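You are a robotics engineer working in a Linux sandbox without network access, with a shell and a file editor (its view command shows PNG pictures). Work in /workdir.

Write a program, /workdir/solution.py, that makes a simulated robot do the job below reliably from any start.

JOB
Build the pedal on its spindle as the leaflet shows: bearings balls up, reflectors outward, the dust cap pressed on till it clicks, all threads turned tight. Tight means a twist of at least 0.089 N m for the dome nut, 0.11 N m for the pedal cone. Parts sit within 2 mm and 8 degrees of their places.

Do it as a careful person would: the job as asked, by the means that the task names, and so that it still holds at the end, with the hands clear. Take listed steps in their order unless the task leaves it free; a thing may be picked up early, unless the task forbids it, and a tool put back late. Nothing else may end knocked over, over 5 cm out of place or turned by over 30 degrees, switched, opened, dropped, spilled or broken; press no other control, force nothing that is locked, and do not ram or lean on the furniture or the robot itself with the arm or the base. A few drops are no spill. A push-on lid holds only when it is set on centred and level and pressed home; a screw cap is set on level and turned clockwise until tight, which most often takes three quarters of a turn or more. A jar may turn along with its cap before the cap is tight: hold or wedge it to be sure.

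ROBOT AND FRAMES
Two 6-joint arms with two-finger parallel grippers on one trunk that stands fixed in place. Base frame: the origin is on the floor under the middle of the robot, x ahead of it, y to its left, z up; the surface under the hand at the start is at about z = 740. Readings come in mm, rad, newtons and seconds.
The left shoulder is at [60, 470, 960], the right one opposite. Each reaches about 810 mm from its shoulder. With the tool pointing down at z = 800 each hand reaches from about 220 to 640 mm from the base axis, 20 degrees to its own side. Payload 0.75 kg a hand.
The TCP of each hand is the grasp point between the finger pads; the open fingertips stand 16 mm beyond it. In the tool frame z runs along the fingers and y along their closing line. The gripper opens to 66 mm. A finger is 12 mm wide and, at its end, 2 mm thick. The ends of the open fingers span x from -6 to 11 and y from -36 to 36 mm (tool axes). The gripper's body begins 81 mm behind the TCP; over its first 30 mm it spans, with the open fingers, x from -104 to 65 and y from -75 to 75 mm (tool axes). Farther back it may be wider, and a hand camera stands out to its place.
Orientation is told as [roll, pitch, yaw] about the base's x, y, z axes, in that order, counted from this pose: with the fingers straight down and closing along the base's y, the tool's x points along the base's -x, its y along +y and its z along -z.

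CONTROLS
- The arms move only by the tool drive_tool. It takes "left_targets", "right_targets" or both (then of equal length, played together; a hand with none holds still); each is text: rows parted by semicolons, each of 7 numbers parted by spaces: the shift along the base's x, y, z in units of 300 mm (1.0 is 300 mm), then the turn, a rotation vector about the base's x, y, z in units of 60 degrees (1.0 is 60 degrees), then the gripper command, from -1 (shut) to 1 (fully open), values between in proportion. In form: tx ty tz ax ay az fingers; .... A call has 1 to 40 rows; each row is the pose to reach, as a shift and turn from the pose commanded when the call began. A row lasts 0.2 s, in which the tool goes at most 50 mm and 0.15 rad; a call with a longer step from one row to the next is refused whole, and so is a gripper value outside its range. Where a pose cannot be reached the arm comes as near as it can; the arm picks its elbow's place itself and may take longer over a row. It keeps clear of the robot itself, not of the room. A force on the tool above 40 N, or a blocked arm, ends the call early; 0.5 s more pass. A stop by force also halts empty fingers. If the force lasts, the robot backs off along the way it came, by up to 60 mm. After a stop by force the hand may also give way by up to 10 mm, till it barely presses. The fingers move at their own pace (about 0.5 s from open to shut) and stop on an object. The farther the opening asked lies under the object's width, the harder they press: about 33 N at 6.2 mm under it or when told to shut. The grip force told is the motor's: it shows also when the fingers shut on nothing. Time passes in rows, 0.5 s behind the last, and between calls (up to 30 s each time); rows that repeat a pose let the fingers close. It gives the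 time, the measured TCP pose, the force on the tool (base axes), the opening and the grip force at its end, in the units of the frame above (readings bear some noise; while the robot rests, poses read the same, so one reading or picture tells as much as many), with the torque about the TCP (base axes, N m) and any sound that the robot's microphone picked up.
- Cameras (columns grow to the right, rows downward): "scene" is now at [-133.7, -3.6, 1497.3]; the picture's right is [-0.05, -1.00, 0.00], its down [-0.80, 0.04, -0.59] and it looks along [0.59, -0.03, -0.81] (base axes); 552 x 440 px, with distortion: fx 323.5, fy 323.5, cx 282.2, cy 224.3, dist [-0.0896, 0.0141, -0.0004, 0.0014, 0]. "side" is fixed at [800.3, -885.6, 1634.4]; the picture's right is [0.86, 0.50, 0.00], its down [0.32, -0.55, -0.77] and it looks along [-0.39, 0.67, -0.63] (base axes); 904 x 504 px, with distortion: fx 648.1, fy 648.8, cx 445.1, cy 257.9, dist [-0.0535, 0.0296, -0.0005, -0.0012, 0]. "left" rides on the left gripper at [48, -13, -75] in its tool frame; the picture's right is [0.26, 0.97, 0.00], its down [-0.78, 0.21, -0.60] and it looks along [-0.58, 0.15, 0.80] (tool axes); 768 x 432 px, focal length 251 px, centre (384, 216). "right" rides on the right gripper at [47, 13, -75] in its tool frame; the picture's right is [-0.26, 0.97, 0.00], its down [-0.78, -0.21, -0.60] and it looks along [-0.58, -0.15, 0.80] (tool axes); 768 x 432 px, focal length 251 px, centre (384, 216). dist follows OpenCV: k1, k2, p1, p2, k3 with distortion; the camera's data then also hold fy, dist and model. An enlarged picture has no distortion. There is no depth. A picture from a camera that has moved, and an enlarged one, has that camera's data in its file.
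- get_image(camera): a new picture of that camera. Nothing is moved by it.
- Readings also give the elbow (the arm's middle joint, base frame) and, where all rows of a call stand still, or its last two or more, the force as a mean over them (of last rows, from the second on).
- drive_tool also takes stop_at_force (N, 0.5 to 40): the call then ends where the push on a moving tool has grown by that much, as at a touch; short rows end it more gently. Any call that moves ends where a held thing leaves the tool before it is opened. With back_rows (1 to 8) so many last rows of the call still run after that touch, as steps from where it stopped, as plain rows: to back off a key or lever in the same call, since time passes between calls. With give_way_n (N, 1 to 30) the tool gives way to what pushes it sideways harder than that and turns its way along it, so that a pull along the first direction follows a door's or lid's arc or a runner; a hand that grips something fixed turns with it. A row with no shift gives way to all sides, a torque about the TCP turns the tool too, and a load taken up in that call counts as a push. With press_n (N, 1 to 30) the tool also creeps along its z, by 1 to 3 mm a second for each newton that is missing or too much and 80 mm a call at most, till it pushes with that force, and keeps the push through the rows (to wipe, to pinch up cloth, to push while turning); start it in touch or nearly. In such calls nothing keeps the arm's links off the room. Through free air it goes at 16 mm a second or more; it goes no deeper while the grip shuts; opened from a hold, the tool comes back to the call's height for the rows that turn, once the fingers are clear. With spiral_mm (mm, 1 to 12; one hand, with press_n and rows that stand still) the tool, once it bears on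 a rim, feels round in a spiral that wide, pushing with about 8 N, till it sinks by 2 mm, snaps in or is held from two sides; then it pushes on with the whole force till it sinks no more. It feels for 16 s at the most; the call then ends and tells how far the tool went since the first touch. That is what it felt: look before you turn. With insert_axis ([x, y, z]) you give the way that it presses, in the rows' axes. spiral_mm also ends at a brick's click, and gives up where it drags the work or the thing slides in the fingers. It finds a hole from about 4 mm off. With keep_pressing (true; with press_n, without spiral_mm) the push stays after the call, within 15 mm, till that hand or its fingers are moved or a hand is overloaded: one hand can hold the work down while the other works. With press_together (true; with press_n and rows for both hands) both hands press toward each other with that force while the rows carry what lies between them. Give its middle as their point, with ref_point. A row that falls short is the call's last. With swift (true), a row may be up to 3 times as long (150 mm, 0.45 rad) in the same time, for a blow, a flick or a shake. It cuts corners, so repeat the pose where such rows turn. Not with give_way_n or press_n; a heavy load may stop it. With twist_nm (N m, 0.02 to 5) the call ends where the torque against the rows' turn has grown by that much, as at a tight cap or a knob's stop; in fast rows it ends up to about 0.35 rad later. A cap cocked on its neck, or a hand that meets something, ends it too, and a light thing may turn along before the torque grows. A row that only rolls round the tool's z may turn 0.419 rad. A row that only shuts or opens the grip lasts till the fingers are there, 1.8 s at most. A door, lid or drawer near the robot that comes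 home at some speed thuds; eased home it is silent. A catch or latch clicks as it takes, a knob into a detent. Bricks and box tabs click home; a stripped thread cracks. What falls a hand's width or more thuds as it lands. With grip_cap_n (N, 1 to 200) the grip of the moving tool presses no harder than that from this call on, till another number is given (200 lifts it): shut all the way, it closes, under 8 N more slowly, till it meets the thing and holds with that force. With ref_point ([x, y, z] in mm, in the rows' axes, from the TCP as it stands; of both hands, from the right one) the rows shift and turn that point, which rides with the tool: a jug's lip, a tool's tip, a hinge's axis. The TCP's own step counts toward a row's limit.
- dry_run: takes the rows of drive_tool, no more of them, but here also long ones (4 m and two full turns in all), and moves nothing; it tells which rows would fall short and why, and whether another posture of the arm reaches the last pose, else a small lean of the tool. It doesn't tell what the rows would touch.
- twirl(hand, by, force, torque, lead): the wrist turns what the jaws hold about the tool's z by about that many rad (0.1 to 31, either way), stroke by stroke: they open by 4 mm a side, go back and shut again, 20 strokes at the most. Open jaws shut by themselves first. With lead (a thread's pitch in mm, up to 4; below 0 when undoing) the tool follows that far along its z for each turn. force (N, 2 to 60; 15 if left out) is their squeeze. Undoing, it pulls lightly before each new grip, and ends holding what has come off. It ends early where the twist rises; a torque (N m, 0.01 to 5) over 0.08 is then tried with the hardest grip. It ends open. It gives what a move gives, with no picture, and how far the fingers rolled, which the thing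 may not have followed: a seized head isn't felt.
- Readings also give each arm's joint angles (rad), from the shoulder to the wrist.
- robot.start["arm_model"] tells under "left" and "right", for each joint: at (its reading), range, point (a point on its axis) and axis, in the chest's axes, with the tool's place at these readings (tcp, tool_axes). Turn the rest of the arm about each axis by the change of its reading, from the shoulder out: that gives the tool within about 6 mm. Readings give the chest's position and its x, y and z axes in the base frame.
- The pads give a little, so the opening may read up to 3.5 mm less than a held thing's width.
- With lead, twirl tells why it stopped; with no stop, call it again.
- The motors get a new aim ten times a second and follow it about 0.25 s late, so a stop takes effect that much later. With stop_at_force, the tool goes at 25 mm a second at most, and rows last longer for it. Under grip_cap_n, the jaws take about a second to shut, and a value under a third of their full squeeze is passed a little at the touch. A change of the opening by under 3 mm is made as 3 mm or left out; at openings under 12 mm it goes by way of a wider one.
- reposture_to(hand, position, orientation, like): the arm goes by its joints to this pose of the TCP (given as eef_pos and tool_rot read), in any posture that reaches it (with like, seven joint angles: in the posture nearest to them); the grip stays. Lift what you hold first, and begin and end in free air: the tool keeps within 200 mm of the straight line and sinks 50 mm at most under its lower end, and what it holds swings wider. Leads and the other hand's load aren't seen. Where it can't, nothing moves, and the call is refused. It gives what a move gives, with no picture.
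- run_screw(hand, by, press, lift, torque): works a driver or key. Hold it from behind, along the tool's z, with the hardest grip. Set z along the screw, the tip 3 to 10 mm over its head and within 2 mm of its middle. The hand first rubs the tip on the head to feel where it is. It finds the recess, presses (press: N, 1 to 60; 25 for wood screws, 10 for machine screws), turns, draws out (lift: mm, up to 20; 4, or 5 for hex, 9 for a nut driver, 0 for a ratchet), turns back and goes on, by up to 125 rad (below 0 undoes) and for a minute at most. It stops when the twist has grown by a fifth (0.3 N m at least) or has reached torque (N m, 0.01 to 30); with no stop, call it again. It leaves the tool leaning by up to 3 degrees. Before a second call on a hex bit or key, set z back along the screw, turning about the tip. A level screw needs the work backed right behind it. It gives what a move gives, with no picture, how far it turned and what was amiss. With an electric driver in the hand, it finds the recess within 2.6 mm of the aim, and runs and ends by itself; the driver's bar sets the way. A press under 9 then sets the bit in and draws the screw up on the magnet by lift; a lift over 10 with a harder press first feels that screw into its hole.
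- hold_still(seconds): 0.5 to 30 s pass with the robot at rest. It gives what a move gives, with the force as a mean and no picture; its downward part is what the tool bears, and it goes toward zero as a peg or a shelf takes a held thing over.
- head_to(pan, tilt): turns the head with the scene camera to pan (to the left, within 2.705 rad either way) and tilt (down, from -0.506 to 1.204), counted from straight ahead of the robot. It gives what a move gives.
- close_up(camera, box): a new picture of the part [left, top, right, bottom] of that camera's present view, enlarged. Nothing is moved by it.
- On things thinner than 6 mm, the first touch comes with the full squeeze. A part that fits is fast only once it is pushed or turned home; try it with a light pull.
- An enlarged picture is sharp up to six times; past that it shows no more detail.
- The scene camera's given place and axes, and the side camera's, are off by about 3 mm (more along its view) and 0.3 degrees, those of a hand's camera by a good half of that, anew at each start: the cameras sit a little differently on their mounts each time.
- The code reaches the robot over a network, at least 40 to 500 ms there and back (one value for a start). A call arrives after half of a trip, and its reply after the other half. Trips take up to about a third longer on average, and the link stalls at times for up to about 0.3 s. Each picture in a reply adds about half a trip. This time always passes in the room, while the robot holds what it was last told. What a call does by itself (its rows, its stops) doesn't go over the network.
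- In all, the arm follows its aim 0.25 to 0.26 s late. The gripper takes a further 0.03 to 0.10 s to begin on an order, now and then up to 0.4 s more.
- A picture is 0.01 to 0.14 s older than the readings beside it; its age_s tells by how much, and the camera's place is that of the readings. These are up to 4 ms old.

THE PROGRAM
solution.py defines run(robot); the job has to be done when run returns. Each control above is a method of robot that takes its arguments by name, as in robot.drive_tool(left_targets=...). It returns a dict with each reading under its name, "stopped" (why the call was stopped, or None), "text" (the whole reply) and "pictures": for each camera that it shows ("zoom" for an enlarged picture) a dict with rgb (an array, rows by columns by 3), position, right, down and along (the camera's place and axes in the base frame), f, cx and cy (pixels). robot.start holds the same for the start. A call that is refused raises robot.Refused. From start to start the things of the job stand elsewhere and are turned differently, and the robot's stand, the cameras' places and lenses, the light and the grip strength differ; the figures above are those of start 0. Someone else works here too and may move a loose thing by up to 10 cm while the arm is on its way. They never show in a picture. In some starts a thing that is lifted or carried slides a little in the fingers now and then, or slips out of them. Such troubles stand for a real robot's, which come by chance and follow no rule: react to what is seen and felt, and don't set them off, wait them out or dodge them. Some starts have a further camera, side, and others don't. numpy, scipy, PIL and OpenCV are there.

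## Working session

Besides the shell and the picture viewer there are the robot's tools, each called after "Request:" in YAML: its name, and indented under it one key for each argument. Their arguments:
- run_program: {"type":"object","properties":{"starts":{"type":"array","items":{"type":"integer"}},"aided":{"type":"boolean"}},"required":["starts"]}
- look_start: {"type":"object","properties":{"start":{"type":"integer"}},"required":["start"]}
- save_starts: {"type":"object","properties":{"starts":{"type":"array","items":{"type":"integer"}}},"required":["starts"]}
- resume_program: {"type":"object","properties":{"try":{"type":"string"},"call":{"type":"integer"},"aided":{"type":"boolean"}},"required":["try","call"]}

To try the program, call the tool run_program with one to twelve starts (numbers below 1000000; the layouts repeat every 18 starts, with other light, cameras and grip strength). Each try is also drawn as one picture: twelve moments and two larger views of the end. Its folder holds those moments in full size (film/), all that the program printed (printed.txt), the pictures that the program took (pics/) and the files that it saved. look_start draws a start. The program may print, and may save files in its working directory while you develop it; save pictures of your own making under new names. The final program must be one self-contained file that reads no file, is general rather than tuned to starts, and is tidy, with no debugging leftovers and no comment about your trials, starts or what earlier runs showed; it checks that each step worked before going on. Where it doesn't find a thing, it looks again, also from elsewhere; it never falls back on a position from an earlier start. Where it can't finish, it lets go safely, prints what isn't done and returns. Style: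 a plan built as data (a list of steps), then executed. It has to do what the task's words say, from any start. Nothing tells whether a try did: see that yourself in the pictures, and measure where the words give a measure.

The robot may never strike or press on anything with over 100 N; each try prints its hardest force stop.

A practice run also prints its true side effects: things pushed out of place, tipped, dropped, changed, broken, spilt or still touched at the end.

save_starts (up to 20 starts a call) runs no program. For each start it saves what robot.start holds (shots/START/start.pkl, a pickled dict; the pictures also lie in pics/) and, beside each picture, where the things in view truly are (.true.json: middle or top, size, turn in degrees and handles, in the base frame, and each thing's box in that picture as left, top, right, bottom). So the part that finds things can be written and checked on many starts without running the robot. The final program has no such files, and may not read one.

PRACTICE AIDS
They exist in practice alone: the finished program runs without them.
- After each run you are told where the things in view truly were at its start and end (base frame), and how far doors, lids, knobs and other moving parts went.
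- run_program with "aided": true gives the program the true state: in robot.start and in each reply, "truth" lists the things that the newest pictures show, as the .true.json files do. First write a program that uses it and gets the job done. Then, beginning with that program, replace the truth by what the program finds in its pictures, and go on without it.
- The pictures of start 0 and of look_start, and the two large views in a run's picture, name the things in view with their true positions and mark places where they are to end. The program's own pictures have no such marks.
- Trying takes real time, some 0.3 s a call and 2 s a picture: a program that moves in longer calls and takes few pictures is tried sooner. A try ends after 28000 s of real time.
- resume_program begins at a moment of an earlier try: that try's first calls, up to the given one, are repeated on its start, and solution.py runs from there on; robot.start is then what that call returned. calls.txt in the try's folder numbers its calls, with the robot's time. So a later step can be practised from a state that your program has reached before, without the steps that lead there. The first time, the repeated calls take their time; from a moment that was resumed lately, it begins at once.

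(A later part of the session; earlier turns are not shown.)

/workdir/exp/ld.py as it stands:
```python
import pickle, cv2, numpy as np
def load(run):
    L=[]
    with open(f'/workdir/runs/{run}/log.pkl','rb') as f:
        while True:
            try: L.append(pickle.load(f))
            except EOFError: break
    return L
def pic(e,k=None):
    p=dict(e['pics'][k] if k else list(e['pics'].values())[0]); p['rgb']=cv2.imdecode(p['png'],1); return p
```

```bash
cd /workdir && ls && wc -l src/*.py && cat build.sh && ls runs | tail -15
```

```text
_e.py
build.sh
cache
dumps
ed.py
exp
pics
runs
shots
solution.py
src
src_v1
src_v2
start0
tools_mont.py
up.py
v
   128 src/10_geometry.py
   233 src/20_shape.py
   301 src/25_models.py
   269 src/30_fit.py
   362 src/40_arm.py
   169 src/45_finding.py
   186 src/50_bench.py
   315 src/60_planning.py
   645 src/70_skills.py
    61 src/80_plan.py
  2669 total
#!/bin/bash
# build.sh            -> final solution.py ;  build.sh exp/x.py ... -> with the harness and these files appended
cd /workdir
if [ $# -eq 0 ]; then cat src/[0-9]*.py > solution.py; else (echo 'import os; os.environ["OPENBLAS_NUM_THREADS"]="1"'; cat src/[0-9]*.py exp/harness.py "$@") > solution.py; fi
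python -c "import ast;ast.parse(open('/workdir/solution.py').read())" && wc -l solution.py
python3 /workdir/exp/lint.py
046_start133
046_start137
046_start141
047_start142
047_start143
047_start144
047_start145
047_start146
047_start148
047_start149
047_start151
047_start154
047_start155
047_start157
047_start159
```

```bash
cd /workdir && awk 'length>120{print FILENAME":"FNR": "$0}' src/*.py | wc -l; cat exp/rp.py; cat exp/lint.py; ls runs/047_start155 | head -30; ls runs/047_start155/pics | wc -l
```

```text
91
"robot that replays a logged run"
import sys,os,glob,pickle,cv2
sys.path.insert(0,'/workdir/exp')
from ld import load
class Replay:
    class Refused(Exception): pass
    def __init__(s,run): s.run=run; s.L={e['n']:e for e in load(run)}; s.n=min(s.L); s.index(); s.start=s.reply(s.n)
    def index(s):
        s.files={}; F=sorted(glob.glob(f'/workdir/runs/{s.run}/pics/*.png'),key=lambda f:int(os.path.basename(f).split('_')[0]))
        for c in('zoom','left','right','scene','side'): s.files.update(zip([(n,c) for n,e in s.L.items() if c in e['pics']],[f for f in F if f.endswith(c+'.png')]))
    def reply(s,n):
        e=dict(s.L[n]); e['pictures']={}
        for c,p in e.pop('pics').items():
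            f=s.files.get((n,c),'')
            e['pictures'][c]={**{k:v for k,v in p.items() if k!='png'},'rgb':cv2.imread(f)[...,::-1].copy() if os.path.exists(f) else cv2.imdecode(p['png'],1)}
        return e
    def __getattr__(s,name):
        if name.startswith('__'): raise AttributeError(name)
        def call(**kw):
            s.n+=1
            if s.L[s.n]['call']!=name: raise KeyError(f'diverged at {s.n}: {name} for {s.L[s.n]["call"]}')
            return s.reply(s.n)
        return call
import ast,builtins,sys,symtable,re
s=open('/workdir/solution.py').read(); t=symtable.symtable(s,'s','exec'); top={x.get_name() for x in t.get_symbols() if x.is_assigned() or x.is_imported() or x.is_namespace()}|set(dir(builtins))
def walk(t):
    for x in t.get_symbols():
        if x.is_global() and x.is_referenced() and x.get_name() not in top: print('UNDEFINED',x.get_name(),'in',t.get_name())
    for c in t.get_children(): walk(c)
walk(t)
tree=ast.parse(s); defs={n.name for n in ast.walk(tree) if isinstance(n,(ast.FunctionDef,ast.ClassDef))}
st={n.attr for n in ast.walk(tree) if isinstance(n,ast.Attribute) and isinstance(n.ctx,ast.Store)}|{n.id for n in ast.walk(tree) if isinstance(n,ast.Name) and isinstance(n.ctx,ast.Store)}
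for n in ast.walk(tree):
    if isinstance(n,ast.Attribute) and (isinstance(n.value,ast.Name) and n.value.id in('self','arm','bench','part','move','step','worker','kind') or isinstance(n.value,ast.Attribute) and n.value.attr in('arm','bench','kind')) and n.attr not in defs|st: print('NO ATTR',n.attr,n.lineno)
if len(sys.argv)>1:
    for d in sorted(defs|{x for x in top if x.isupper()}):
        if len(re.findall(r'\b'+d+r'\b',s))==1 and not d.startswith('__'): print('UNUSED',d)
calls.txt
film
film.png
log.pkl
ov
pics
printed.txt
say.txt
snap_0.pkl
snap_14.pkl
snap_1445.pkl
snap_1503.pkl
snap_153.pkl
snap_1665.pkl
snap_232.pkl
snap_306.pkl
snap_361.pkl
snap_408.pkl
snap_450.pkl
snap_498.pkl
snap_57.pkl
snap_576.pkl
snap_635.pkl
snap_677.pkl
snap_718.pkl
snap_901.pkl
solution.py
952
```

```bash
cd /workdir && cat src/10_geometry.py src/20_shape.py
```

```text
"""Builds the bicycle pedal on its spindle.

Things are found by fitting models of their edges to the pictures. The two mats and the jig
serve as landmarks that tell where a hand really is, and each part is steered onto its place by
eye. Lengths are in mm and angles in rad; a pose is a 4 x 4 matrix.
"""
import itertools
from contextlib import suppress
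from dataclasses import dataclass, field, replace
from functools import cache, cached_property

import cv2
import numpy as np
from scipy.linalg import block_diag
from scipy.spatial import ConvexHull, KDTree
from scipy.spatial.transform import Rotation

# ---------------------------------------------------------------- geometry

UP = np.array([0.0, 0.0, 1.0])
TOOL_DOWN = np.diag([-1.0, 1.0, -1.0])
DEG = np.pi / 180
norm = np.linalg.norm


def unit(v):
    return v / np.maximum(norm(v, axis=-1, keepdims=True), 1e-9)


def turn(vector):
    return cv2.Rodrigues(np.asarray(vector, float))[0]


def turn_vector(matrix):
    return Rotation.from_matrix(matrix).as_rotvec()


def rx(a):
    c, s = np.cos(a), np.sin(a)
    return np.array([[1, 0, 0], [0, c, -s], [0, s, c]])


def ry(a):
    c, s = np.cos(a), np.sin(a)
    return np.array([[c, 0, s], [0, 1, 0], [-s, 0, c]])


def rz(a):
    c, s = np.cos(a), np.sin(a)
    return np.array([[c, -s, 0], [s, c, 0], [0, 0, 1]])


def pose(place=(0, 0, 0), axes=None):
    result = np.eye(4)
    result[:3, 3] = place
    if axes is not None:
        result[:3, :3] = axes
    return result


def upright(x, y, z, yaw=0.0):
    return pose((x, y, z), rz(yaw))


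def inverse(frame):
    return pose(-frame[:3, :3].T @ frame[:3, 3], frame[:3, :3].T)


def carry(frame, points):
    """Points of a frame, told in its parent's axes."""
    return np.asarray(points, float) @ frame[:3, :3].T + frame[:3, 3]


def nudged(frame, twist):
    """The frame shifted by twist[:3] and turned about its own origin by twist[3:]."""
    return pose(frame[:3, 3] + twist[:3], turn(twist[3:]) @ frame[:3, :3])


def shifted(frame, shift):
    return pose(frame[:3, 3] + shift, frame[:3, :3])


def raised(frame, height):
    return shifted(frame, height * UP)


def difference(frame, origin):
    """The twist that nudges origin into frame."""
    return np.r_[frame[:3, 3] - origin[:3, 3], turn_vector(frame[:3, :3] @ origin[:3, :3].T)]


def yaw_of(frame):
    return np.arctan2(frame[1, 0] - frame[0, 1], frame[0, 0] + frame[1, 1])


def tilt_of(frame):
    return np.arccos(np.clip(frame[2, 2], -1, 1))


def heading(angle):
    return np.array([np.cos(angle), np.sin(angle), 0.0])


def tool_axes(azimuth, lean=0.0):
    """Fingers down and closing level; they lean toward the azimuth, away from the camera."""
    return rz(azimuth) @ ry(-lean) @ TOOL_DOWN


def around(point, radius):
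    return np.asarray(point) + radius * np.vstack([np.eye(3), -np.eye(3)])


def box(length, width, height):
    """The corners of a box that stands on the origin."""
    return np.array(list(itertools.product((-length / 2, length / 2), (-width / 2, width / 2), (0, height))))


def swing(start, end):
    """The shortest turn from one direction to another."""
    across = np.cross(start, end)
    return turn(unit(across) * np.arctan2(norm(across), np.dot(start, end)))


def swung(frame, axis, direction):
    """The frame turned the shortest way that brings one of its axes to the direction."""
    return pose(frame[:3, 3], swing(frame[:3, axis], direction) @ frame[:3, :3])


# ---------------------------------------------------------------- shapes

class Shape:
    """A rigid thing as edge samples, round outlines, coloured face samples and convex solids."""

    def __init__(self, step):
        self.step = step
        self.edges = np.zeros((0, 14))      # point, tangent, two face normals, rounding, weight
        self.rods = np.zeros((0, 6))        # point on an upright axis, radius, slope, weight
        self.balls = []
        self.faces = np.zeros((0, 7))       # point, normal, material
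        self.solids = []                    # half spaces n . p <= d
        self.corners = np.zeros((0, 3))

    def _count(self, length, least=2):
        return max(least, int(length / self.step + 0.37))

    def _add_edges(self, points, tangents, first, second, rounding, weight):
        if weight > 0:
            columns = [np.broadcast_to(np.asarray(c, float), points.shape) for c in (points, tangents, first, second)]
            extra = np.broadcast_to([rounding, weight], (len(points), 2))
            self.edges = np.vstack([self.edges, np.hstack(columns + [extra])])

    def line(self, start, end, first=UP, second=UP, rounding=0.0, weight=1.0):
        start, end = np.array(start, float), np.array(end, float)
        length = max(norm(end - start), 1e-6)
        count = self._count(length)
        margin = min(0.3, (rounding + 0.4) / length)
        shares = margin + (1 - 2 * margin) * (np.arange(count) + 0.5) / count
        self._add_edges(start + np.outer(shares, end - start), unit(end - start), first, second, rounding, weight)
        return self

    def circle(self, x, y, z, radius, slopes=(90, 90), weight=1.0, arc=(0, 360), rounding=0.0):
        """A level circle between two faces whose normals rise by the slopes (degrees) from outward."""
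        span = (arc[1] - arc[0]) * DEG
        count = self._count(span * radius, int(3 * span))
        angles = arc[0] * DEG + span * (np.arange(count) + 0.5) / count
        out = np.c_[np.cos(angles), np.sin(angles), np.zeros(count)]
        normals = [out * np.cos(s * DEG) + UP * np.sin(s * DEG) for s in slopes]
        self._add_edges([x, y, z] + radius * out, np.cross(UP, out), *normals, rounding, weight)
        return self

    def rod(self, x, y, low, high, radius, weight=1.0, top_radius=None):
        count = self._count(high - low)
        shares = (np.arange(count) + 0.5) / count
        growth = 0 if top_radius is None else top_radius - radius
        rows = [[x, y, low + s * (high - low), radius + s * growth, growth / (high - low), weight] for s in shares]
        self.rods = np.vstack([self.rods, rows])
        return self

    def ball(self, x, y, z, radius, above):
        self.balls.append((np.array([x, y, z], float), radius, above))
        return self

    def patch(self, points, normal, material):
        points = np.array(points, float).reshape(-1, 3)
        rows = np.c_[points, np.broadcast_to(normal, points.shape), np.full(len(points), material)]
        self.faces = np.vstack([self.faces, rows])
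        return self

    def ring_patch(self, x, y, z, radius, material, slope=90, count=12):
        out = np.array([heading(a) for a in np.arange(count) * 2 * np.pi / count])
        return self.patch([x, y, z] + radius * out, out * np.cos(slope * DEG) + UP * np.sin(slope * DEG), material)

    def coat(self, material, count=50):
        """Colours the hull of what the shape holds so far."""
        hull, random = ConvexHull(self.corners), np.random.default_rng(0)
        triangles = self.corners[hull.simplices]
        areas = norm(np.cross(triangles[:, 1] - triangles[:, 0], triangles[:, 2] - triangles[:, 0]), axis=1)
        chosen = np.searchsorted(np.cumsum(areas), (np.arange(count) + 0.5) / count * areas.sum())
        points = np.einsum("ni,nij->nj", random.dirichlet([1.5] * 3, count), triangles[chosen])
        return self.patch(points, hull.equations[chosen, :3], material)

    def solid(self, outline, low, high):
        """An upright convex prism; the outline runs counter-clockwise."""
        outline = np.array(outline, float)
        sides = unit(np.roll(outline, -1, 0) - outline)
        normals = np.c_[sides[:, 1], -sides[:, 0]]
        planes = np.c_[normals, np.zeros(len(sides)), np.sum(normals * outline, 1)]
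        self.solids.append(np.vstack([planes, [0, 0, 1, high], [0, 0, -1, -low]]))
        self.corners = np.vstack([self.corners] + [np.c_[outline, np.full(len(outline), z)] for z in (low, high)])
        return self

    def hull(self, points):
        self.solids.append(np.unique(ConvexHull(points).equations.round(6), axis=0) * [1, 1, 1, -1])
        self.corners = np.vstack([self.corners, points])
        return self

    def drum(self, x, y, low, high, radius):
        return self.solid(polygon(x, y, radius, 12), low, high)

    def prism(self, outline, low, high, rounding=0.0, weights=(1.0, 1.0, 1.0), solid=True):
        """An upright prism with its bottom, side and top edges."""
        outline = np.array(outline, float)
        following = np.roll(outline, -1, 0)
        sides = unit(following - outline)
        normals = np.c_[sides[:, 1], -sides[:, 0], np.zeros(len(sides))]
        for a, b, normal, before in zip(outline, following, normals, np.roll(normals, 1, 0)):
            self.line([*a, low], [*b, low], normal, -UP, rounding, weights[0])
            self.line([*a, low], [*a, high], normal, before, rounding, weights[1])
            self.line([*a, high], [*b, high], normal, UP, rounding, weights[2])
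        return self.solid(outline, low, high) if solid else self

    def lathe(self, x, y, profile, weights):
        """A turned body; the profile lists (radius, z) up its outside, and each corner has a weight."""
        steps = np.diff(np.array(profile, float), axis=0)
        slopes = [-90] + list(np.degrees(np.arctan2(-steps[:, 0], steps[:, 1]))) + [90]
        for (radius, z), below, above, weight in zip(profile, slopes, slopes[1:], weights):
            self.circle(x, y, z, radius, (below, above), weight)
        for (r0, z0), (r1, z1) in zip(profile, profile[1:]):
            if z1 - z0 > 1.3:
                self.rod(x, y, z0, z1, r0, top_radius=r1)
            if z1 > z0:
                self.drum(x, y, z0, z1, min(r0, r1))
        return self

    def outline(self, eye):
        """Points, tangents and weights of the edges that face an eye (in the shape's axes)."""
        e = self.edges
        points, tangents, first, second = e[:, 0:3], e[:, 3:6], e[:, 6:9], e[:, 9:12]
        rays = unit(eye - points)
        facing = [np.sum(rays * n, 1) > 0.02 for n in (first, second)]
        contour = facing[0] != facing[1]
        across = unit(np.cross(tangents, rays))
        across *= np.sign(np.sum(across * (first + second), 1))[:, None]
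        points = points + e[:, 12:13] * (across - first - second)
        weights = e[:, 13] * np.where(contour | (facing[0] & (e[:, 12] == 0)), 1.0, 0.0)
        found = [(points, tangents, weights)]
        if len(self.rods):
            centres, radii, slopes = self.rods[:, :3], self.rods[:, 3], self.rods[:, 4]
            rays = eye - centres
            cosine = (radii + slopes * rays[:, 2]) / np.maximum(norm(rays[:, :2], axis=1), 1e-6)
            for side in (1, -1):
                angles = np.arctan2(rays[:, 1], rays[:, 0]) + side * np.arccos(np.clip(cosine, -1, 1))
                out = np.c_[np.cos(angles), np.sin(angles), np.zeros(len(angles))]
                found.append((centres + radii[:, None] * out, unit(UP + slopes[:, None] * out),
                              self.rods[:, 5] * (abs(cosine) < 0.9)))
        for centre, radius, above in self.balls:
            ray, share = unit(eye - centre), radius / norm(eye - centre)
            u = unit(np.cross(ray, [0.3, 0.9, 0.01]))
            angles = np.arange(24)[:, None] * np.pi / 12
            out = np.cos(angles) * u + np.sin(angles) * np.cross(ray, u)
            points = centre + radius * (share * ray + np.sqrt(1 - share ** 2) * out)
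            found.append((points, np.cross(ray, out), 1.0 * (points[:, 2] > above)))
        return [np.concatenate(column) for column in zip(*found)]

    def hides(self, points, eye, skin=0.45):
        """Which points lie behind this shape from the eye (all in the shape's axes)."""
        hidden = np.zeros(len(points), bool)
        (middle, radius), (planes, firsts) = self.bounds, self.planes
        rays = eye - points
        share = np.clip(np.sum((middle - points) * rays, 1) / np.sum(rays * rays, 1), 0, 1)
        near = np.flatnonzero(norm(points + share[:, None] * rays - middle, axis=1) < radius)
        if len(near):
            room = planes[:, 3:] - skin - planes[:, :3] @ points[near].T
            rate = planes[:, :3] @ rays[near].T
            crossing = room / np.where(abs(rate) < 1e-9, 1e-9, rate)
            enter = np.maximum.reduceat(np.where(rate <= -1e-9, crossing, 0), firsts)
            leave = np.minimum.reduceat(np.where(rate > -1e-9, crossing, 1), firsts)
            hidden[near] = np.any(np.maximum(enter, 0) < np.minimum(leave, 1), axis=0)
        return hidden

    @cached_property
    def cloud(self):
        """Points all over the shape."""
        rings = [self.rods[:, :3] + self.rods[:, 3:4] * heading(angle) for angle in np.arange(6) * np.pi / 3]
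        points = np.vstack([self.corners, self.edges[:, :3], *rings])
        return points[np.unique(np.round(points / 2.5), axis=0, return_index=True)[1]]

    @cached_property
    def bounds(self):
        """The middle and radius of a ball that holds the shape."""
        middle = (self.corners.min(0) + self.corners.max(0)) / 2
        return middle, norm(self.corners - middle, axis=1).max()

    @cached_property
    def planes(self):
        """The half spaces of all solids, and where each solid's begin."""
        return np.vstack(self.solids), np.cumsum([0] + [len(solid) for solid in self.solids[:-1]])

    def gap(self, points):
        """About how far each point (in the shape's axes) lies outside the shape."""
        planes, firsts = self.planes
        return np.maximum.reduceat(planes[:, :3] @ points.T - planes[:, 3:], firsts).min(0)


def polygon(x, y, radius, count, phase=0.0):
    return [[x, y] + radius * heading(phase + 2 * np.pi * k / count)[:2] for k in range(count)]


def rectangle(x, y, length, width):
    return [(x + i * length / 2, y + j * width / 2) for i, j in ((-1, -1), (1, -1), (1, 1), (-1, 1))]


@dataclass(eq=False)
class Body:
    """A shape at a pose. A body with a spread, the covariance of its pose, is free in a fit."""
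    shape: Shape
    pose: np.ndarray
    spread: np.ndarray = None
    name: str = ""
    support: float = 0.0

    def moved(self, frame=None, spread=None):
        return Body(self.shape, self.pose if frame is None else frame, spread, self.name, self.support)

    def hides(self, points, eye):
        back = inverse(self.pose)
        return self.shape.hides(carry(back, points), carry(back, eye))

    def gap(self, points):
        return self.shape.gap(carry(inverse(self.pose), points))

    @property
    def cloud(self):
        return carry(self.pose, self.shape.cloud)

    @property
    def corners(self):
        return carry(self.pose, self.shape.corners)

    @property
    def middle(self):
        return carry(self.pose, self.shape.bounds[0])

    def surroundings(self, margin):
        return np.vstack([self.corners + way for way in around((0, 0, 0), margin)])

    @property
    def place(self):
        return self.pose[:3, 3]
```

```bash
cd /workdir && cat src/25_models.py
```

```text
# ---------------------------------------------------------------- the kit

WOOD, RED, GREEN, BLUE, BRASS, AMBER, GLOSS, PALE, BLACK, STEEL = range(10)
# Log brightness, red over green and green over blue against the table's wood; then how far each strays.
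MATERIALS = np.array([
    [0.00, 0.00, 0.00, 0.30, 0.05, 0.05], [-0.38, 0.45, -0.15, 0.35, 0.10, 0.08],
    [-0.40, -0.30, -0.14, 0.35, 0.08, 0.07], [-0.26, -0.59, -0.70, 0.40, 0.20, 0.20],
    [-0.50, 0.24, 0.35, 0.45, 0.16, 0.25], [-0.55, 0.41, 0.75, 0.40, 0.13, 0.25],
    [-0.10, 0.30, 0.50, 0.45, 0.19, 0.60], [0.00, -0.09, -0.19, 0.45, 0.08, 0.06],
    [-1.25, -0.07, -0.20, 0.55, 0.12, 0.10], [-0.35, -0.03, -0.15, 0.50, 0.11, 0.07]], np.float32)
TABLE = 740.0
MAT = np.array([249.6, 189.6, 9.0])
STUD_OFFSET = 32.0
LEDGES = (21.8, 42.0, 45.0, 111.0, 114.0)
THREAD_PITCH = 1.0


def mat_shape(pegs, stands):
    """A mat with its pegs (x, y, radius, height) and stands (x, y, length, width, height), about the middle of its top."""
    shape = Shape(7.0).prism(rectangle(0, 0, *MAT[:2]), -MAT[2], 0, 1.0, (0.3, 0, 1)).coat(RED, 120)
    for x, y, radius, height in pegs:
        shape.lathe(x, y, [(radius, 0), (radius, height - 0.8), (radius - 0.8, height)], (0.15, 0.2, 0))
    for *outline, height in stands:
        shape.prism(rectangle(*outline), 0, height, 0, (0.3, 0, 0.5))
    return shape


def small_mat_shape():
    pegs = [(-92, -3, 2.5, 5), (-42, -3, 2.5, 5), (80, -3, 3.6, 5.5), (-60, 57, 11, 3.7)]
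    shape = mat_shape(pegs, [(45, 55, 10, 19, 12), (93, 55, 10, 19, 12)])
    for x, y, radius in ((-92, -62, 8), (-35, -62, 8), (20, -3, 8), (25, -62, 5), (80, -62, 5)):
        shape.drum(x, y, 0, 8, radius).drum(x, y, 8, 11, radius / 2)
    return shape.ring_patch(-92, -62, 11.3, 9, BLUE, count=30)


def large_mat_shape():
    pegs = [(28, -45, 2.6, 15.5), (92, -45, 2.6, 15.5), (40, 55, 4.5, 15.5)]
    shape = mat_shape(pegs, [(-62, 55, 80, 25.5, 10)]).solid(rectangle(-66, -45, 80, 25.5), 0, 10)
    return shape.ring_patch(-86, -45, 13, 6, PALE).ring_patch(-46, -45, 13, 6, PALE)


def platform_shape():
    """The front of the robot's own platform."""
    return Shape(12.0).prism(rectangle(83, 0, 200, 1300), 780, 834)


def guard_shape():
    """The space over the platform that the robot keeps its grippers out of."""
    return Shape(12.0).solid(rectangle(108, 0, 100, 1300), 834, 890)


def leaflet_shape(width=408.0, length=303.0, lean=30.0):
    """A board that leans back toward +x from the middle of its foot."""
    corners = np.array([(0, y, z + length / 2) for y, z in rectangle(0, 0, width, length)]) @ ry(lean * DEG).T
    shape, front = Shape(10.0).hull(np.vstack([corners, corners * (1, 1.07, 1) + (4, 0, 0)])), ry(lean * DEG) @ (-1, 0, 0)
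    for a, b in zip(corners, np.roll(corners, 1, 0)):
        shape.line(a, b, front, front)
    return shape.coat(PALE, 200)


def jig_shape(length=130.0, width=96.0, height=21.8, label=(-39.0, 62.5, 11.3), cradle=(32.0, 12.0, 40.2), bed=42.0, lip=(3.6, 46.7),
              collar=(10.6, 33.7), shaft=(4.95, 115.0), tip=(4.0, 2.95, 129.0)):
    shape = Shape(4.0).prism(rectangle(0, 0, length, width), 0, height, 1.5, (0.2, 0.5, 1)).coat(GREEN, 100)
    shape.prism(rectangle(0, *label), height, height, 0, (0, 0, 1), solid=False)
    shape.patch([(x, label[0], height) for x in (-28, -25, -22, 22, 25, 28)], UP, PALE)
    for x in (-cradle[0], cradle[0]):
        shape.prism(rectangle(x, 0, *cradle[1:]), height, bed, 0.8, (0.3, 0.7, 1))
        for side in (-1, 1):
            shape.prism(rectangle(x, side * (cradle[2] - lip[0]) / 2, cradle[1], lip[0]), bed - 1, lip[1], 0.8, (0, 0.3, 0.7))
    shape.lathe(0, 0, [(collar[0], collar[1] - 3.5), collar], (0, 1.5))
    return shape.lathe(0, 0, [(shaft[0], collar[1]), shaft, (tip[0], shaft[1] + 1), (tip[0], tip[2] - 1), tip[1:]], (0.5, 0, 0, 0.5, 1))


def seal_shape(radius=12.0, hole=5.3, height=3.0, bevel=0.4):
    shape = Shape(2.0).lathe(0, 0, [(radius - bevel, 0), (radius, bevel), (radius, height - bevel), (radius - bevel, height)], (0, 1, 1, 0.3))
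    return shape.circle(0, 0, height - bevel + 0.3, hole).ring_patch(0, 0, height, 9, BLUE)


def bearing_shape(radius=10.43, hole=5.2, cage=3.65):
    shape = Shape(2.0).lathe(0, 0, [(radius, 0), (radius, cage)], (0.7, 1))
    return shape.circle(0, 0, cage, hole, weight=1.5).ring_patch(0, 0, cage / 2, radius, BRASS, 0).ring_patch(0, 0, cage, radius - 0.5, BRASS)


def washer_shape(radius=7.96, hole=3.39, height=1.6):
    return Shape(1.5).lathe(0, 0, [(radius, 0), (radius, height)], (0.1, 1)).circle(0, 0, height, hole).ring_patch(0, 0, height, 5.7, PALE)


def nut_shape(corner=7.55, hexagon=7.95, dome=6.22, centre=7.7):
    shape = Shape(1.5).prism(polygon(0, 0, corner, 6, np.pi / 6), 0, hexagon, 0, (0.7, 0.5, 1)).ring_patch(0, 0, centre + 0.77 * dome, 0.64 * dome, BRASS, 50)
    shape.ring_patch(0, 0, hexagon / 2, 0.87 * corner, BRASS, 0, 6)
    return shape.ball(0, 0, centre, dome, hexagon).drum(0, 0, hexagon, centre + 0.5 * dome, 0.87 * dome).drum(0, 0, hexagon, centre + 0.85 * dome, 0.55 * dome)


def cone_shape(radius=10.7, face=10.25, hole=4.28, height=9.2, bevel=0.67):
    shape = Shape(1.8).lathe(0, 0, [(face, 0), (radius, bevel), (radius, height - bevel), (face, height)], (0.6, 1, 1, 0.6))
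    shape.circle(0, 0, height, hole, weight=2).circle(0, 0, 0, hole, (-90, -90), 2)
    return shape.ring_patch(0, 0, height, 7.2, STEEL).ring_patch(0, 0, 0, 7.2, STEEL, -90).ring_patch(0, 0, height / 2, radius, STEEL, 0, 24)


def cap_shape(radius=14.74, face=12.76, side=17.0, height=19.0):
    shape = Shape(2.0).lathe(0, 0, [(radius, 0), (radius, side), (face, height)], (0.7, 1, 0.7))
    return shape.ring_patch(0, 0, height, 9, BLACK).ring_patch(0, 0, side / 2, radius, BLACK, 0)


def barrel_shape(radius=8.94, hole=5.4, height=66.0, bevel=0.45, mouth=0.8):
    shape = Shape(2.0).lathe(0, 0, [(radius, 0), (radius, height - bevel), (radius - bevel, height)], (0.7, 2, 0))
    shape.solids.pop()
    for z in (6, 24, 42, 60):
        shape.ring_patch(0, 0, z, radius, STEEL, 0)
    return shape.circle(0, 0, height - mouth, hole, weight=2).ring_patch(0, 0, height, 7.3, PALE)


def block_shape(back=-11.0, front=13.9, width=24.0, height=66.0, hole=3.34, slot=(7.07, 12.0, 14.1), mouth=9.6):
    """Its origin is under the hole, and its slot faces +x."""
    w, (floor, lip, s), m = width / 2, slot, mouth / 2
    half = [(back, -w), (front, -w), (front, -m), (lip, -m), (lip, -s / 2), (floor, -s / 2)]
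    shape = Shape(2.0).prism(rectangle((back + front) / 2, 0, front - back, width), 0, height, 0, (1.5, 0.3, 0)).coat(BLACK)
    shape.solids.clear()
    shape.solid(rectangle((back + floor) / 2, 0, floor - back, width), 0, height)
    for side in (-1, 1):
        shape.solid(rectangle((back + front) / 2, side * (w + s / 2) / 2, front - back, w - s / 2), 0, height)
        shape.solid(rectangle((lip + front) / 2, side * (w + m) / 2, front - lip, w - m), 0, height)
    shape.prism(half + [(x, -y) for x, y in half[::-1]], height, height, 0, (0, 0, 1.3), solid=False)
    return shape.circle(0, 0, height, hole, weight=1.5)


def reflector_shape(thickness=3.85, width=12.7, height=60.0):
    shape, across = Shape(2.0).prism(rectangle(0, 0, thickness, width), 0, height, 0, (2.5, 0.4, 2)).coat(AMBER), range(-4, 5, 2)
    return shape.patch([(0, y, 0) for y in across], -UP, GLOSS).patch([(0, y, height) for y in across], UP, GLOSS)


def strip_shape(straight, radius, thickness, hole):
    """The round-ended strip of both end plates."""
    shape = Shape(2.5)
    for z, slopes, up in ((0, (-90, 0), -UP), (thickness, (0, 90), UP)):
        for side in (-1, 1):
            shape.line((-straight, side * radius, z), (straight, side * radius, z), (0, side, 0), up, weight=1 if z else 0.3)
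            shape.circle(side * straight, 0, z, radius, slopes, 1 if z else 0.3, (-90 * side, -90 * side + 180))
        shape.circle(0, 0, z, hole, (slopes[0] + slopes[1],) * 2, 1.5)
    ends = [[side * straight, 0] + radius * heading(a - side * np.pi / 2)[:2] for side in (1, -1) for a in np.linspace(0, np.pi, 7)]
    return shape.solid(ends, 0, thickness).coat(STEEL)


def studded_plate_shape(straight=31.9, radius=15.7, thickness=3.0, hole=5.26, offset=32.0, stud=2.95, face=2.0, height=80.6, tab=(32.0, 13.7, 14.0, 2.0, 6.5)):
    shape = strip_shape(straight, radius, thickness, hole)
    for side in (-1, 1):
        shape.lathe(side * offset, 0, [(stud, thickness), (stud, height - 0.8), (face, height)], (0.3, 0.5, 0.7))
        for z in (20, 45, 70):
            shape.ring_patch(side * offset, 0, z, stud, STEEL, 0, 8)
        for edge in (-1, 1):
            shape.prism(rectangle(side * tab[0], edge * tab[1], *tab[2:4]), thickness, tab[4], 0, (0, 0, 0.3))
    return shape


def outer_plate_shape(straight=31.9, radius=15.7, thickness=3.0, hole=5.26, offset=32.0, eye=3.25, cup=(12.6, 11.0, 6.7)):
    shape = strip_shape(straight, radius, thickness, hole)
    for side in (-1, 1):
        shape.circle(side * offset, 0, thickness, eye, weight=1.5)
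    outside, inside = (polygon(0, 0, reach, 8) for reach in (cup[0] + 0.5, cup[1] + 0.8))
    for k in range(8):
        shape.solid([outside[k - 1], outside[k], inside[k], inside[k - 1]], thickness, 8.0)
    return shape.circle(0, 0, cup[2], cup[0], weight=0.4).circle(0, 0, cup[2], cup[1], weight=0.4).circle(0, 0, thickness, cup[0], (0, 0), 0.4)


def finger_shape(side):
    """One finger in the tool's axes, as it stands when the gripper is shut."""
    def spots(*rows):
        return np.array(rows, float) * [1, side, 1]

    end = spots((-1.25, -0.13, 16.6), (8.6, -0.03, 17.05), (8.6, 2.4, 16.0), (-1.25, 2.0, 16.0))
    knee = spots((-22.45, 5.76, -43), (20.55, 5.76, -43), (20.55, 27.8, -43), (-22.45, 27.8, -43))
    root = spots(*itertools.product((-26, 30), (7, 30), (-53, -82)))
    shape = Shape(1.5).hull(np.vstack([end, knee])).hull(np.vstack([knee, root])).line(end[0], end[1], -UP, weight=3)
    for k in (0, 2):
        shape.line(end[k], 0.4 * end[k] + 0.6 * knee[k], -UP)
    return shape


def gripper_shape():
    """The gripper without its fingers, in the tool's axes: rail, housing, camera, wrist and palm."""
    shape = Shape(10.0)
    for x0, x1, width, low, high in ((-38, 38, 150, -111, -81), (-106, 0, 52, -165, -81), (36, 66, 50, -100, -71), (-30, 30, 74, -230, -111), (-22, 22, 44, -81, -77)):
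        shape.solid(rectangle((x0 + x1) / 2, 0, x1 - x0, width), low, high)
    return shape


@dataclass(eq=False)
class Grip:
    """A way to hold a part, told in its own axes."""
    point: tuple            # where the pads meet it
    width: float
    depth: float = 1.0      # how far beyond that point the fingertips must reach at least
    period: float = 0.0     # the fingers close along y turned by the phase and any number of periods; 0 is any turn
    phase: float = 0.0
    cost: float = 0.0
    fits: bool = True       # whether the part can go on the pedal when held so
    cant: float = 0.0       # how far the closing line is off level


@dataclass(eq=False)
class Kind:
    name: str
    shape: Shape
    grips: list
    period: float = 0.0         # the turn after which it looks the same; 0 if it is round
    sides: tuple = ()           # how it can lie other than upright
    tip: float = 40 * DEG       # from this tilt it falls upright
    reversible: bool = False    # whether both ends look alike
    threaded: bool = False
    tight: bool = False         # whether it must be pressed home
    tries: int = 0              # after so many at the spindle's shoulder it is let go to find its own way
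    squeeze: float = 9.0        # how far under its width the fingers are told to shut
    drop: float = 8.0           # how far above its seat it may be let go
    mouth: tuple = ()           # points in an opening that only its top has, and points beside it
    top: tuple = None           # the height at which the fingertips press it home, and their opening

    @property
    def radius(self):
        return norm(self.shape.corners[:, :2], axis=1).max()

    def settled(self, axes):
        """How it comes to rest when it is let go turned so."""
        ups = [rz(yaw) @ rest[2] for rest in (np.eye(3), *self.sides) for yaw in np.arange(0, WHOLE - 0.01, self.period or DEG)]
        return swing(axes @ max(ups, key=lambda up: up @ axes[2]), UP) @ axes


WHOLE, HALF, QUARTER, SIXTH = 2 * np.pi, np.pi, np.pi / 2, np.pi / 3
JIG = Kind("jig", jig_shape(), [Grip((0, 0, 28.5), 21.2, 3.0)], HALF)
SEAL = Kind("seal", seal_shape(), [Grip((0, 0, 1.5), 24.0, 0.5)], reversible=True, tries=2, top=(3.0, 13.5))
BEARING = Kind("bearing", bearing_shape(), [Grip((0, 0, 2.0), 20.9)], tight=True, tries=1, top=(5.2, 13.0))
STUDDED_PLATE = Kind(
    "studded plate", studded_plate_shape(),
    [Grip((0, 0, 1.5), 31.4, 0.5, HALF, cost=3.0)]
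    + [Grip((x, 0, 62.0), 5.9, period=HALF, phase=QUARTER) for x in (-STUD_OFFSET, STUD_OFFSET)],
    HALF, sides=(rx(99 * DEG),), tip=28 * DEG, top=(3.0, 16.0))
BARREL = Kind(
    "barrel", barrel_shape(), [Grip((0, 0, 55.0), 17.9), Grip((0, 0, 33.0), 17.9, fits=False)],
    sides=(rx(QUARTER),), tip=0, reversible=True, tries=5, squeeze=3.5, top=(66.0, 13.0))
BLOCK = Kind(
    "tread block", block_shape(),
    [Grip((0, 0, 55.0), 24.0, period=HALF), Grip((0, 0, 33.0), 24.0, period=HALF, fits=False)]
    + [Grip((1.45, 0, z), 24.9, period=HALF, phase=QUARTER, cost=1.0, fits=False) for z in (55.0, 33.0)],
    WHOLE, sides=tuple(rx(QUARTER) @ rz(k * QUARTER) for k in range(4)), tip=0, squeeze=3.5, top=(66.0, 14.0),
    mouth=tuple(list(itertools.product((8, 9.5, 11), across, (66,))) for across in ((-6, -3, 0, 3, 6), (-10.5, -8.5, 8.5, 10.5))))
REFLECTOR = Kind(
    "reflector", reflector_shape(),
    [Grip((0, 0, 53.0), 12.7, period=HALF), Grip((0, 0, 53.0), 3.85, period=HALF, phase=QUARTER, cost=2.0),
     Grip((0, 0, 30.0), 12.7, period=HALF, fits=False)],
    HALF, sides=(ry(QUARTER),), tip=0, reversible=True, squeeze=3.5, drop=17, top=(60.0, 3.0))
OUTER_PLATE = Kind(
    "outer plate", outer_plate_shape(),
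    [Grip((0, 0, 1.5), 31.4, 0.5, HALF, cost=abs(side), cant=side * 7 * DEG) for side in (0, -1, 1)], HALF, top=(8.0, 22.0))
WASHER = Kind("washer", washer_shape(), [Grip((0, 0, 1.6), 15.9)], reversible=True, top=(1.6, 9.5))
NUT = Kind(
    "dome nut", nut_shape(),
    [Grip((0, 0, 6.4), 13.1, 2.5, SIXTH, QUARTER), Grip((0, 0, 4.5), 15.1, 2.5, SIXTH, cost=3.0, fits=False)],
    SIXTH, sides=(ry(QUARTER),), tip=25 * DEG, threaded=True)
CONE = Kind("cone", cone_shape(), [Grip((0, 0, 6.0), 21.4, 2.0)], sides=(rx(QUARTER),), reversible=True, threaded=True)
CAP = Kind("dust cap", cap_shape(), [Grip((0, 0, 9.0), 29.5)], squeeze=4.5, top=(19.0, 12.5))

# What each mat holds, the most striking first, with the places of the posts that some parts are kept on.
KIT = [
    (large_mat_shape(), [(BLOCK, []), (BLOCK, []), (OUTER_PLATE, [(-66, -45, 10)]), (STUDDED_PLATE, []), (BARREL, [])]),
    (small_mat_shape(), [(REFLECTOR, [(45, 55, 0)]), (REFLECTOR, [(93, 55, 0)]), (SEAL, [(-92, -62, 8.3)]),
                         (BEARING, [(-35, -62, 8.3)]), (BEARING, [(20, -3, 8.3)]), (WASHER, [(25, -62, 8.8)]),
                         (WASHER, [(80, -62, 8.8)]), (CAP, []), (NUT, []), (NUT, []), (CONE, [])])]


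@dataclass(eq=False)
class Part(Body):
    kind: Kind = None
    perches: list = field(default_factory=list)
    snags: list = field(default_factory=list)       # the hand's poses at the mishaps with it
    phantoms: list = field(default_factory=list)    # where a close look did not show it
    found: bool = False
    handled: bool = False       # whether it may have fallen anywhere
    seat: np.ndarray = None     # its pose on the jig, once it is fitted
    inverted: bool = False      # whether the end that counts as its top has proved to be its bottom

    @property
    def lying(self):
        return self.pose[2, 2] < 0.5

    def swap_ends(self):
        middle = pose(self.shape.bounds[0])
        self.pose = self.pose @ middle @ pose(axes=rx(HALF)) @ inverse(middle)

    def note_ends(self, inverted):
        """Notes what is known of its ends. If it lies on its side, the other end can count as its top at once."""
        self.inverted = inverted and not self.lying
        if inverted and self.lying:
            self.swap_ends()

    def adopt(self, body):
        """Takes over a fitted body's pose. Of two like ends the upper one counts as the top, else the one that did."""
        top = UP if abs(body.pose[2, 2]) > 0.3 else self.pose[:3, 2]
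        self.pose, self.spread, self.support, self.found = body.pose, body.spread, body.support, True
        if self.kind.reversible and body.pose[:3, 2] @ top < 0:
            self.swap_ends()
```

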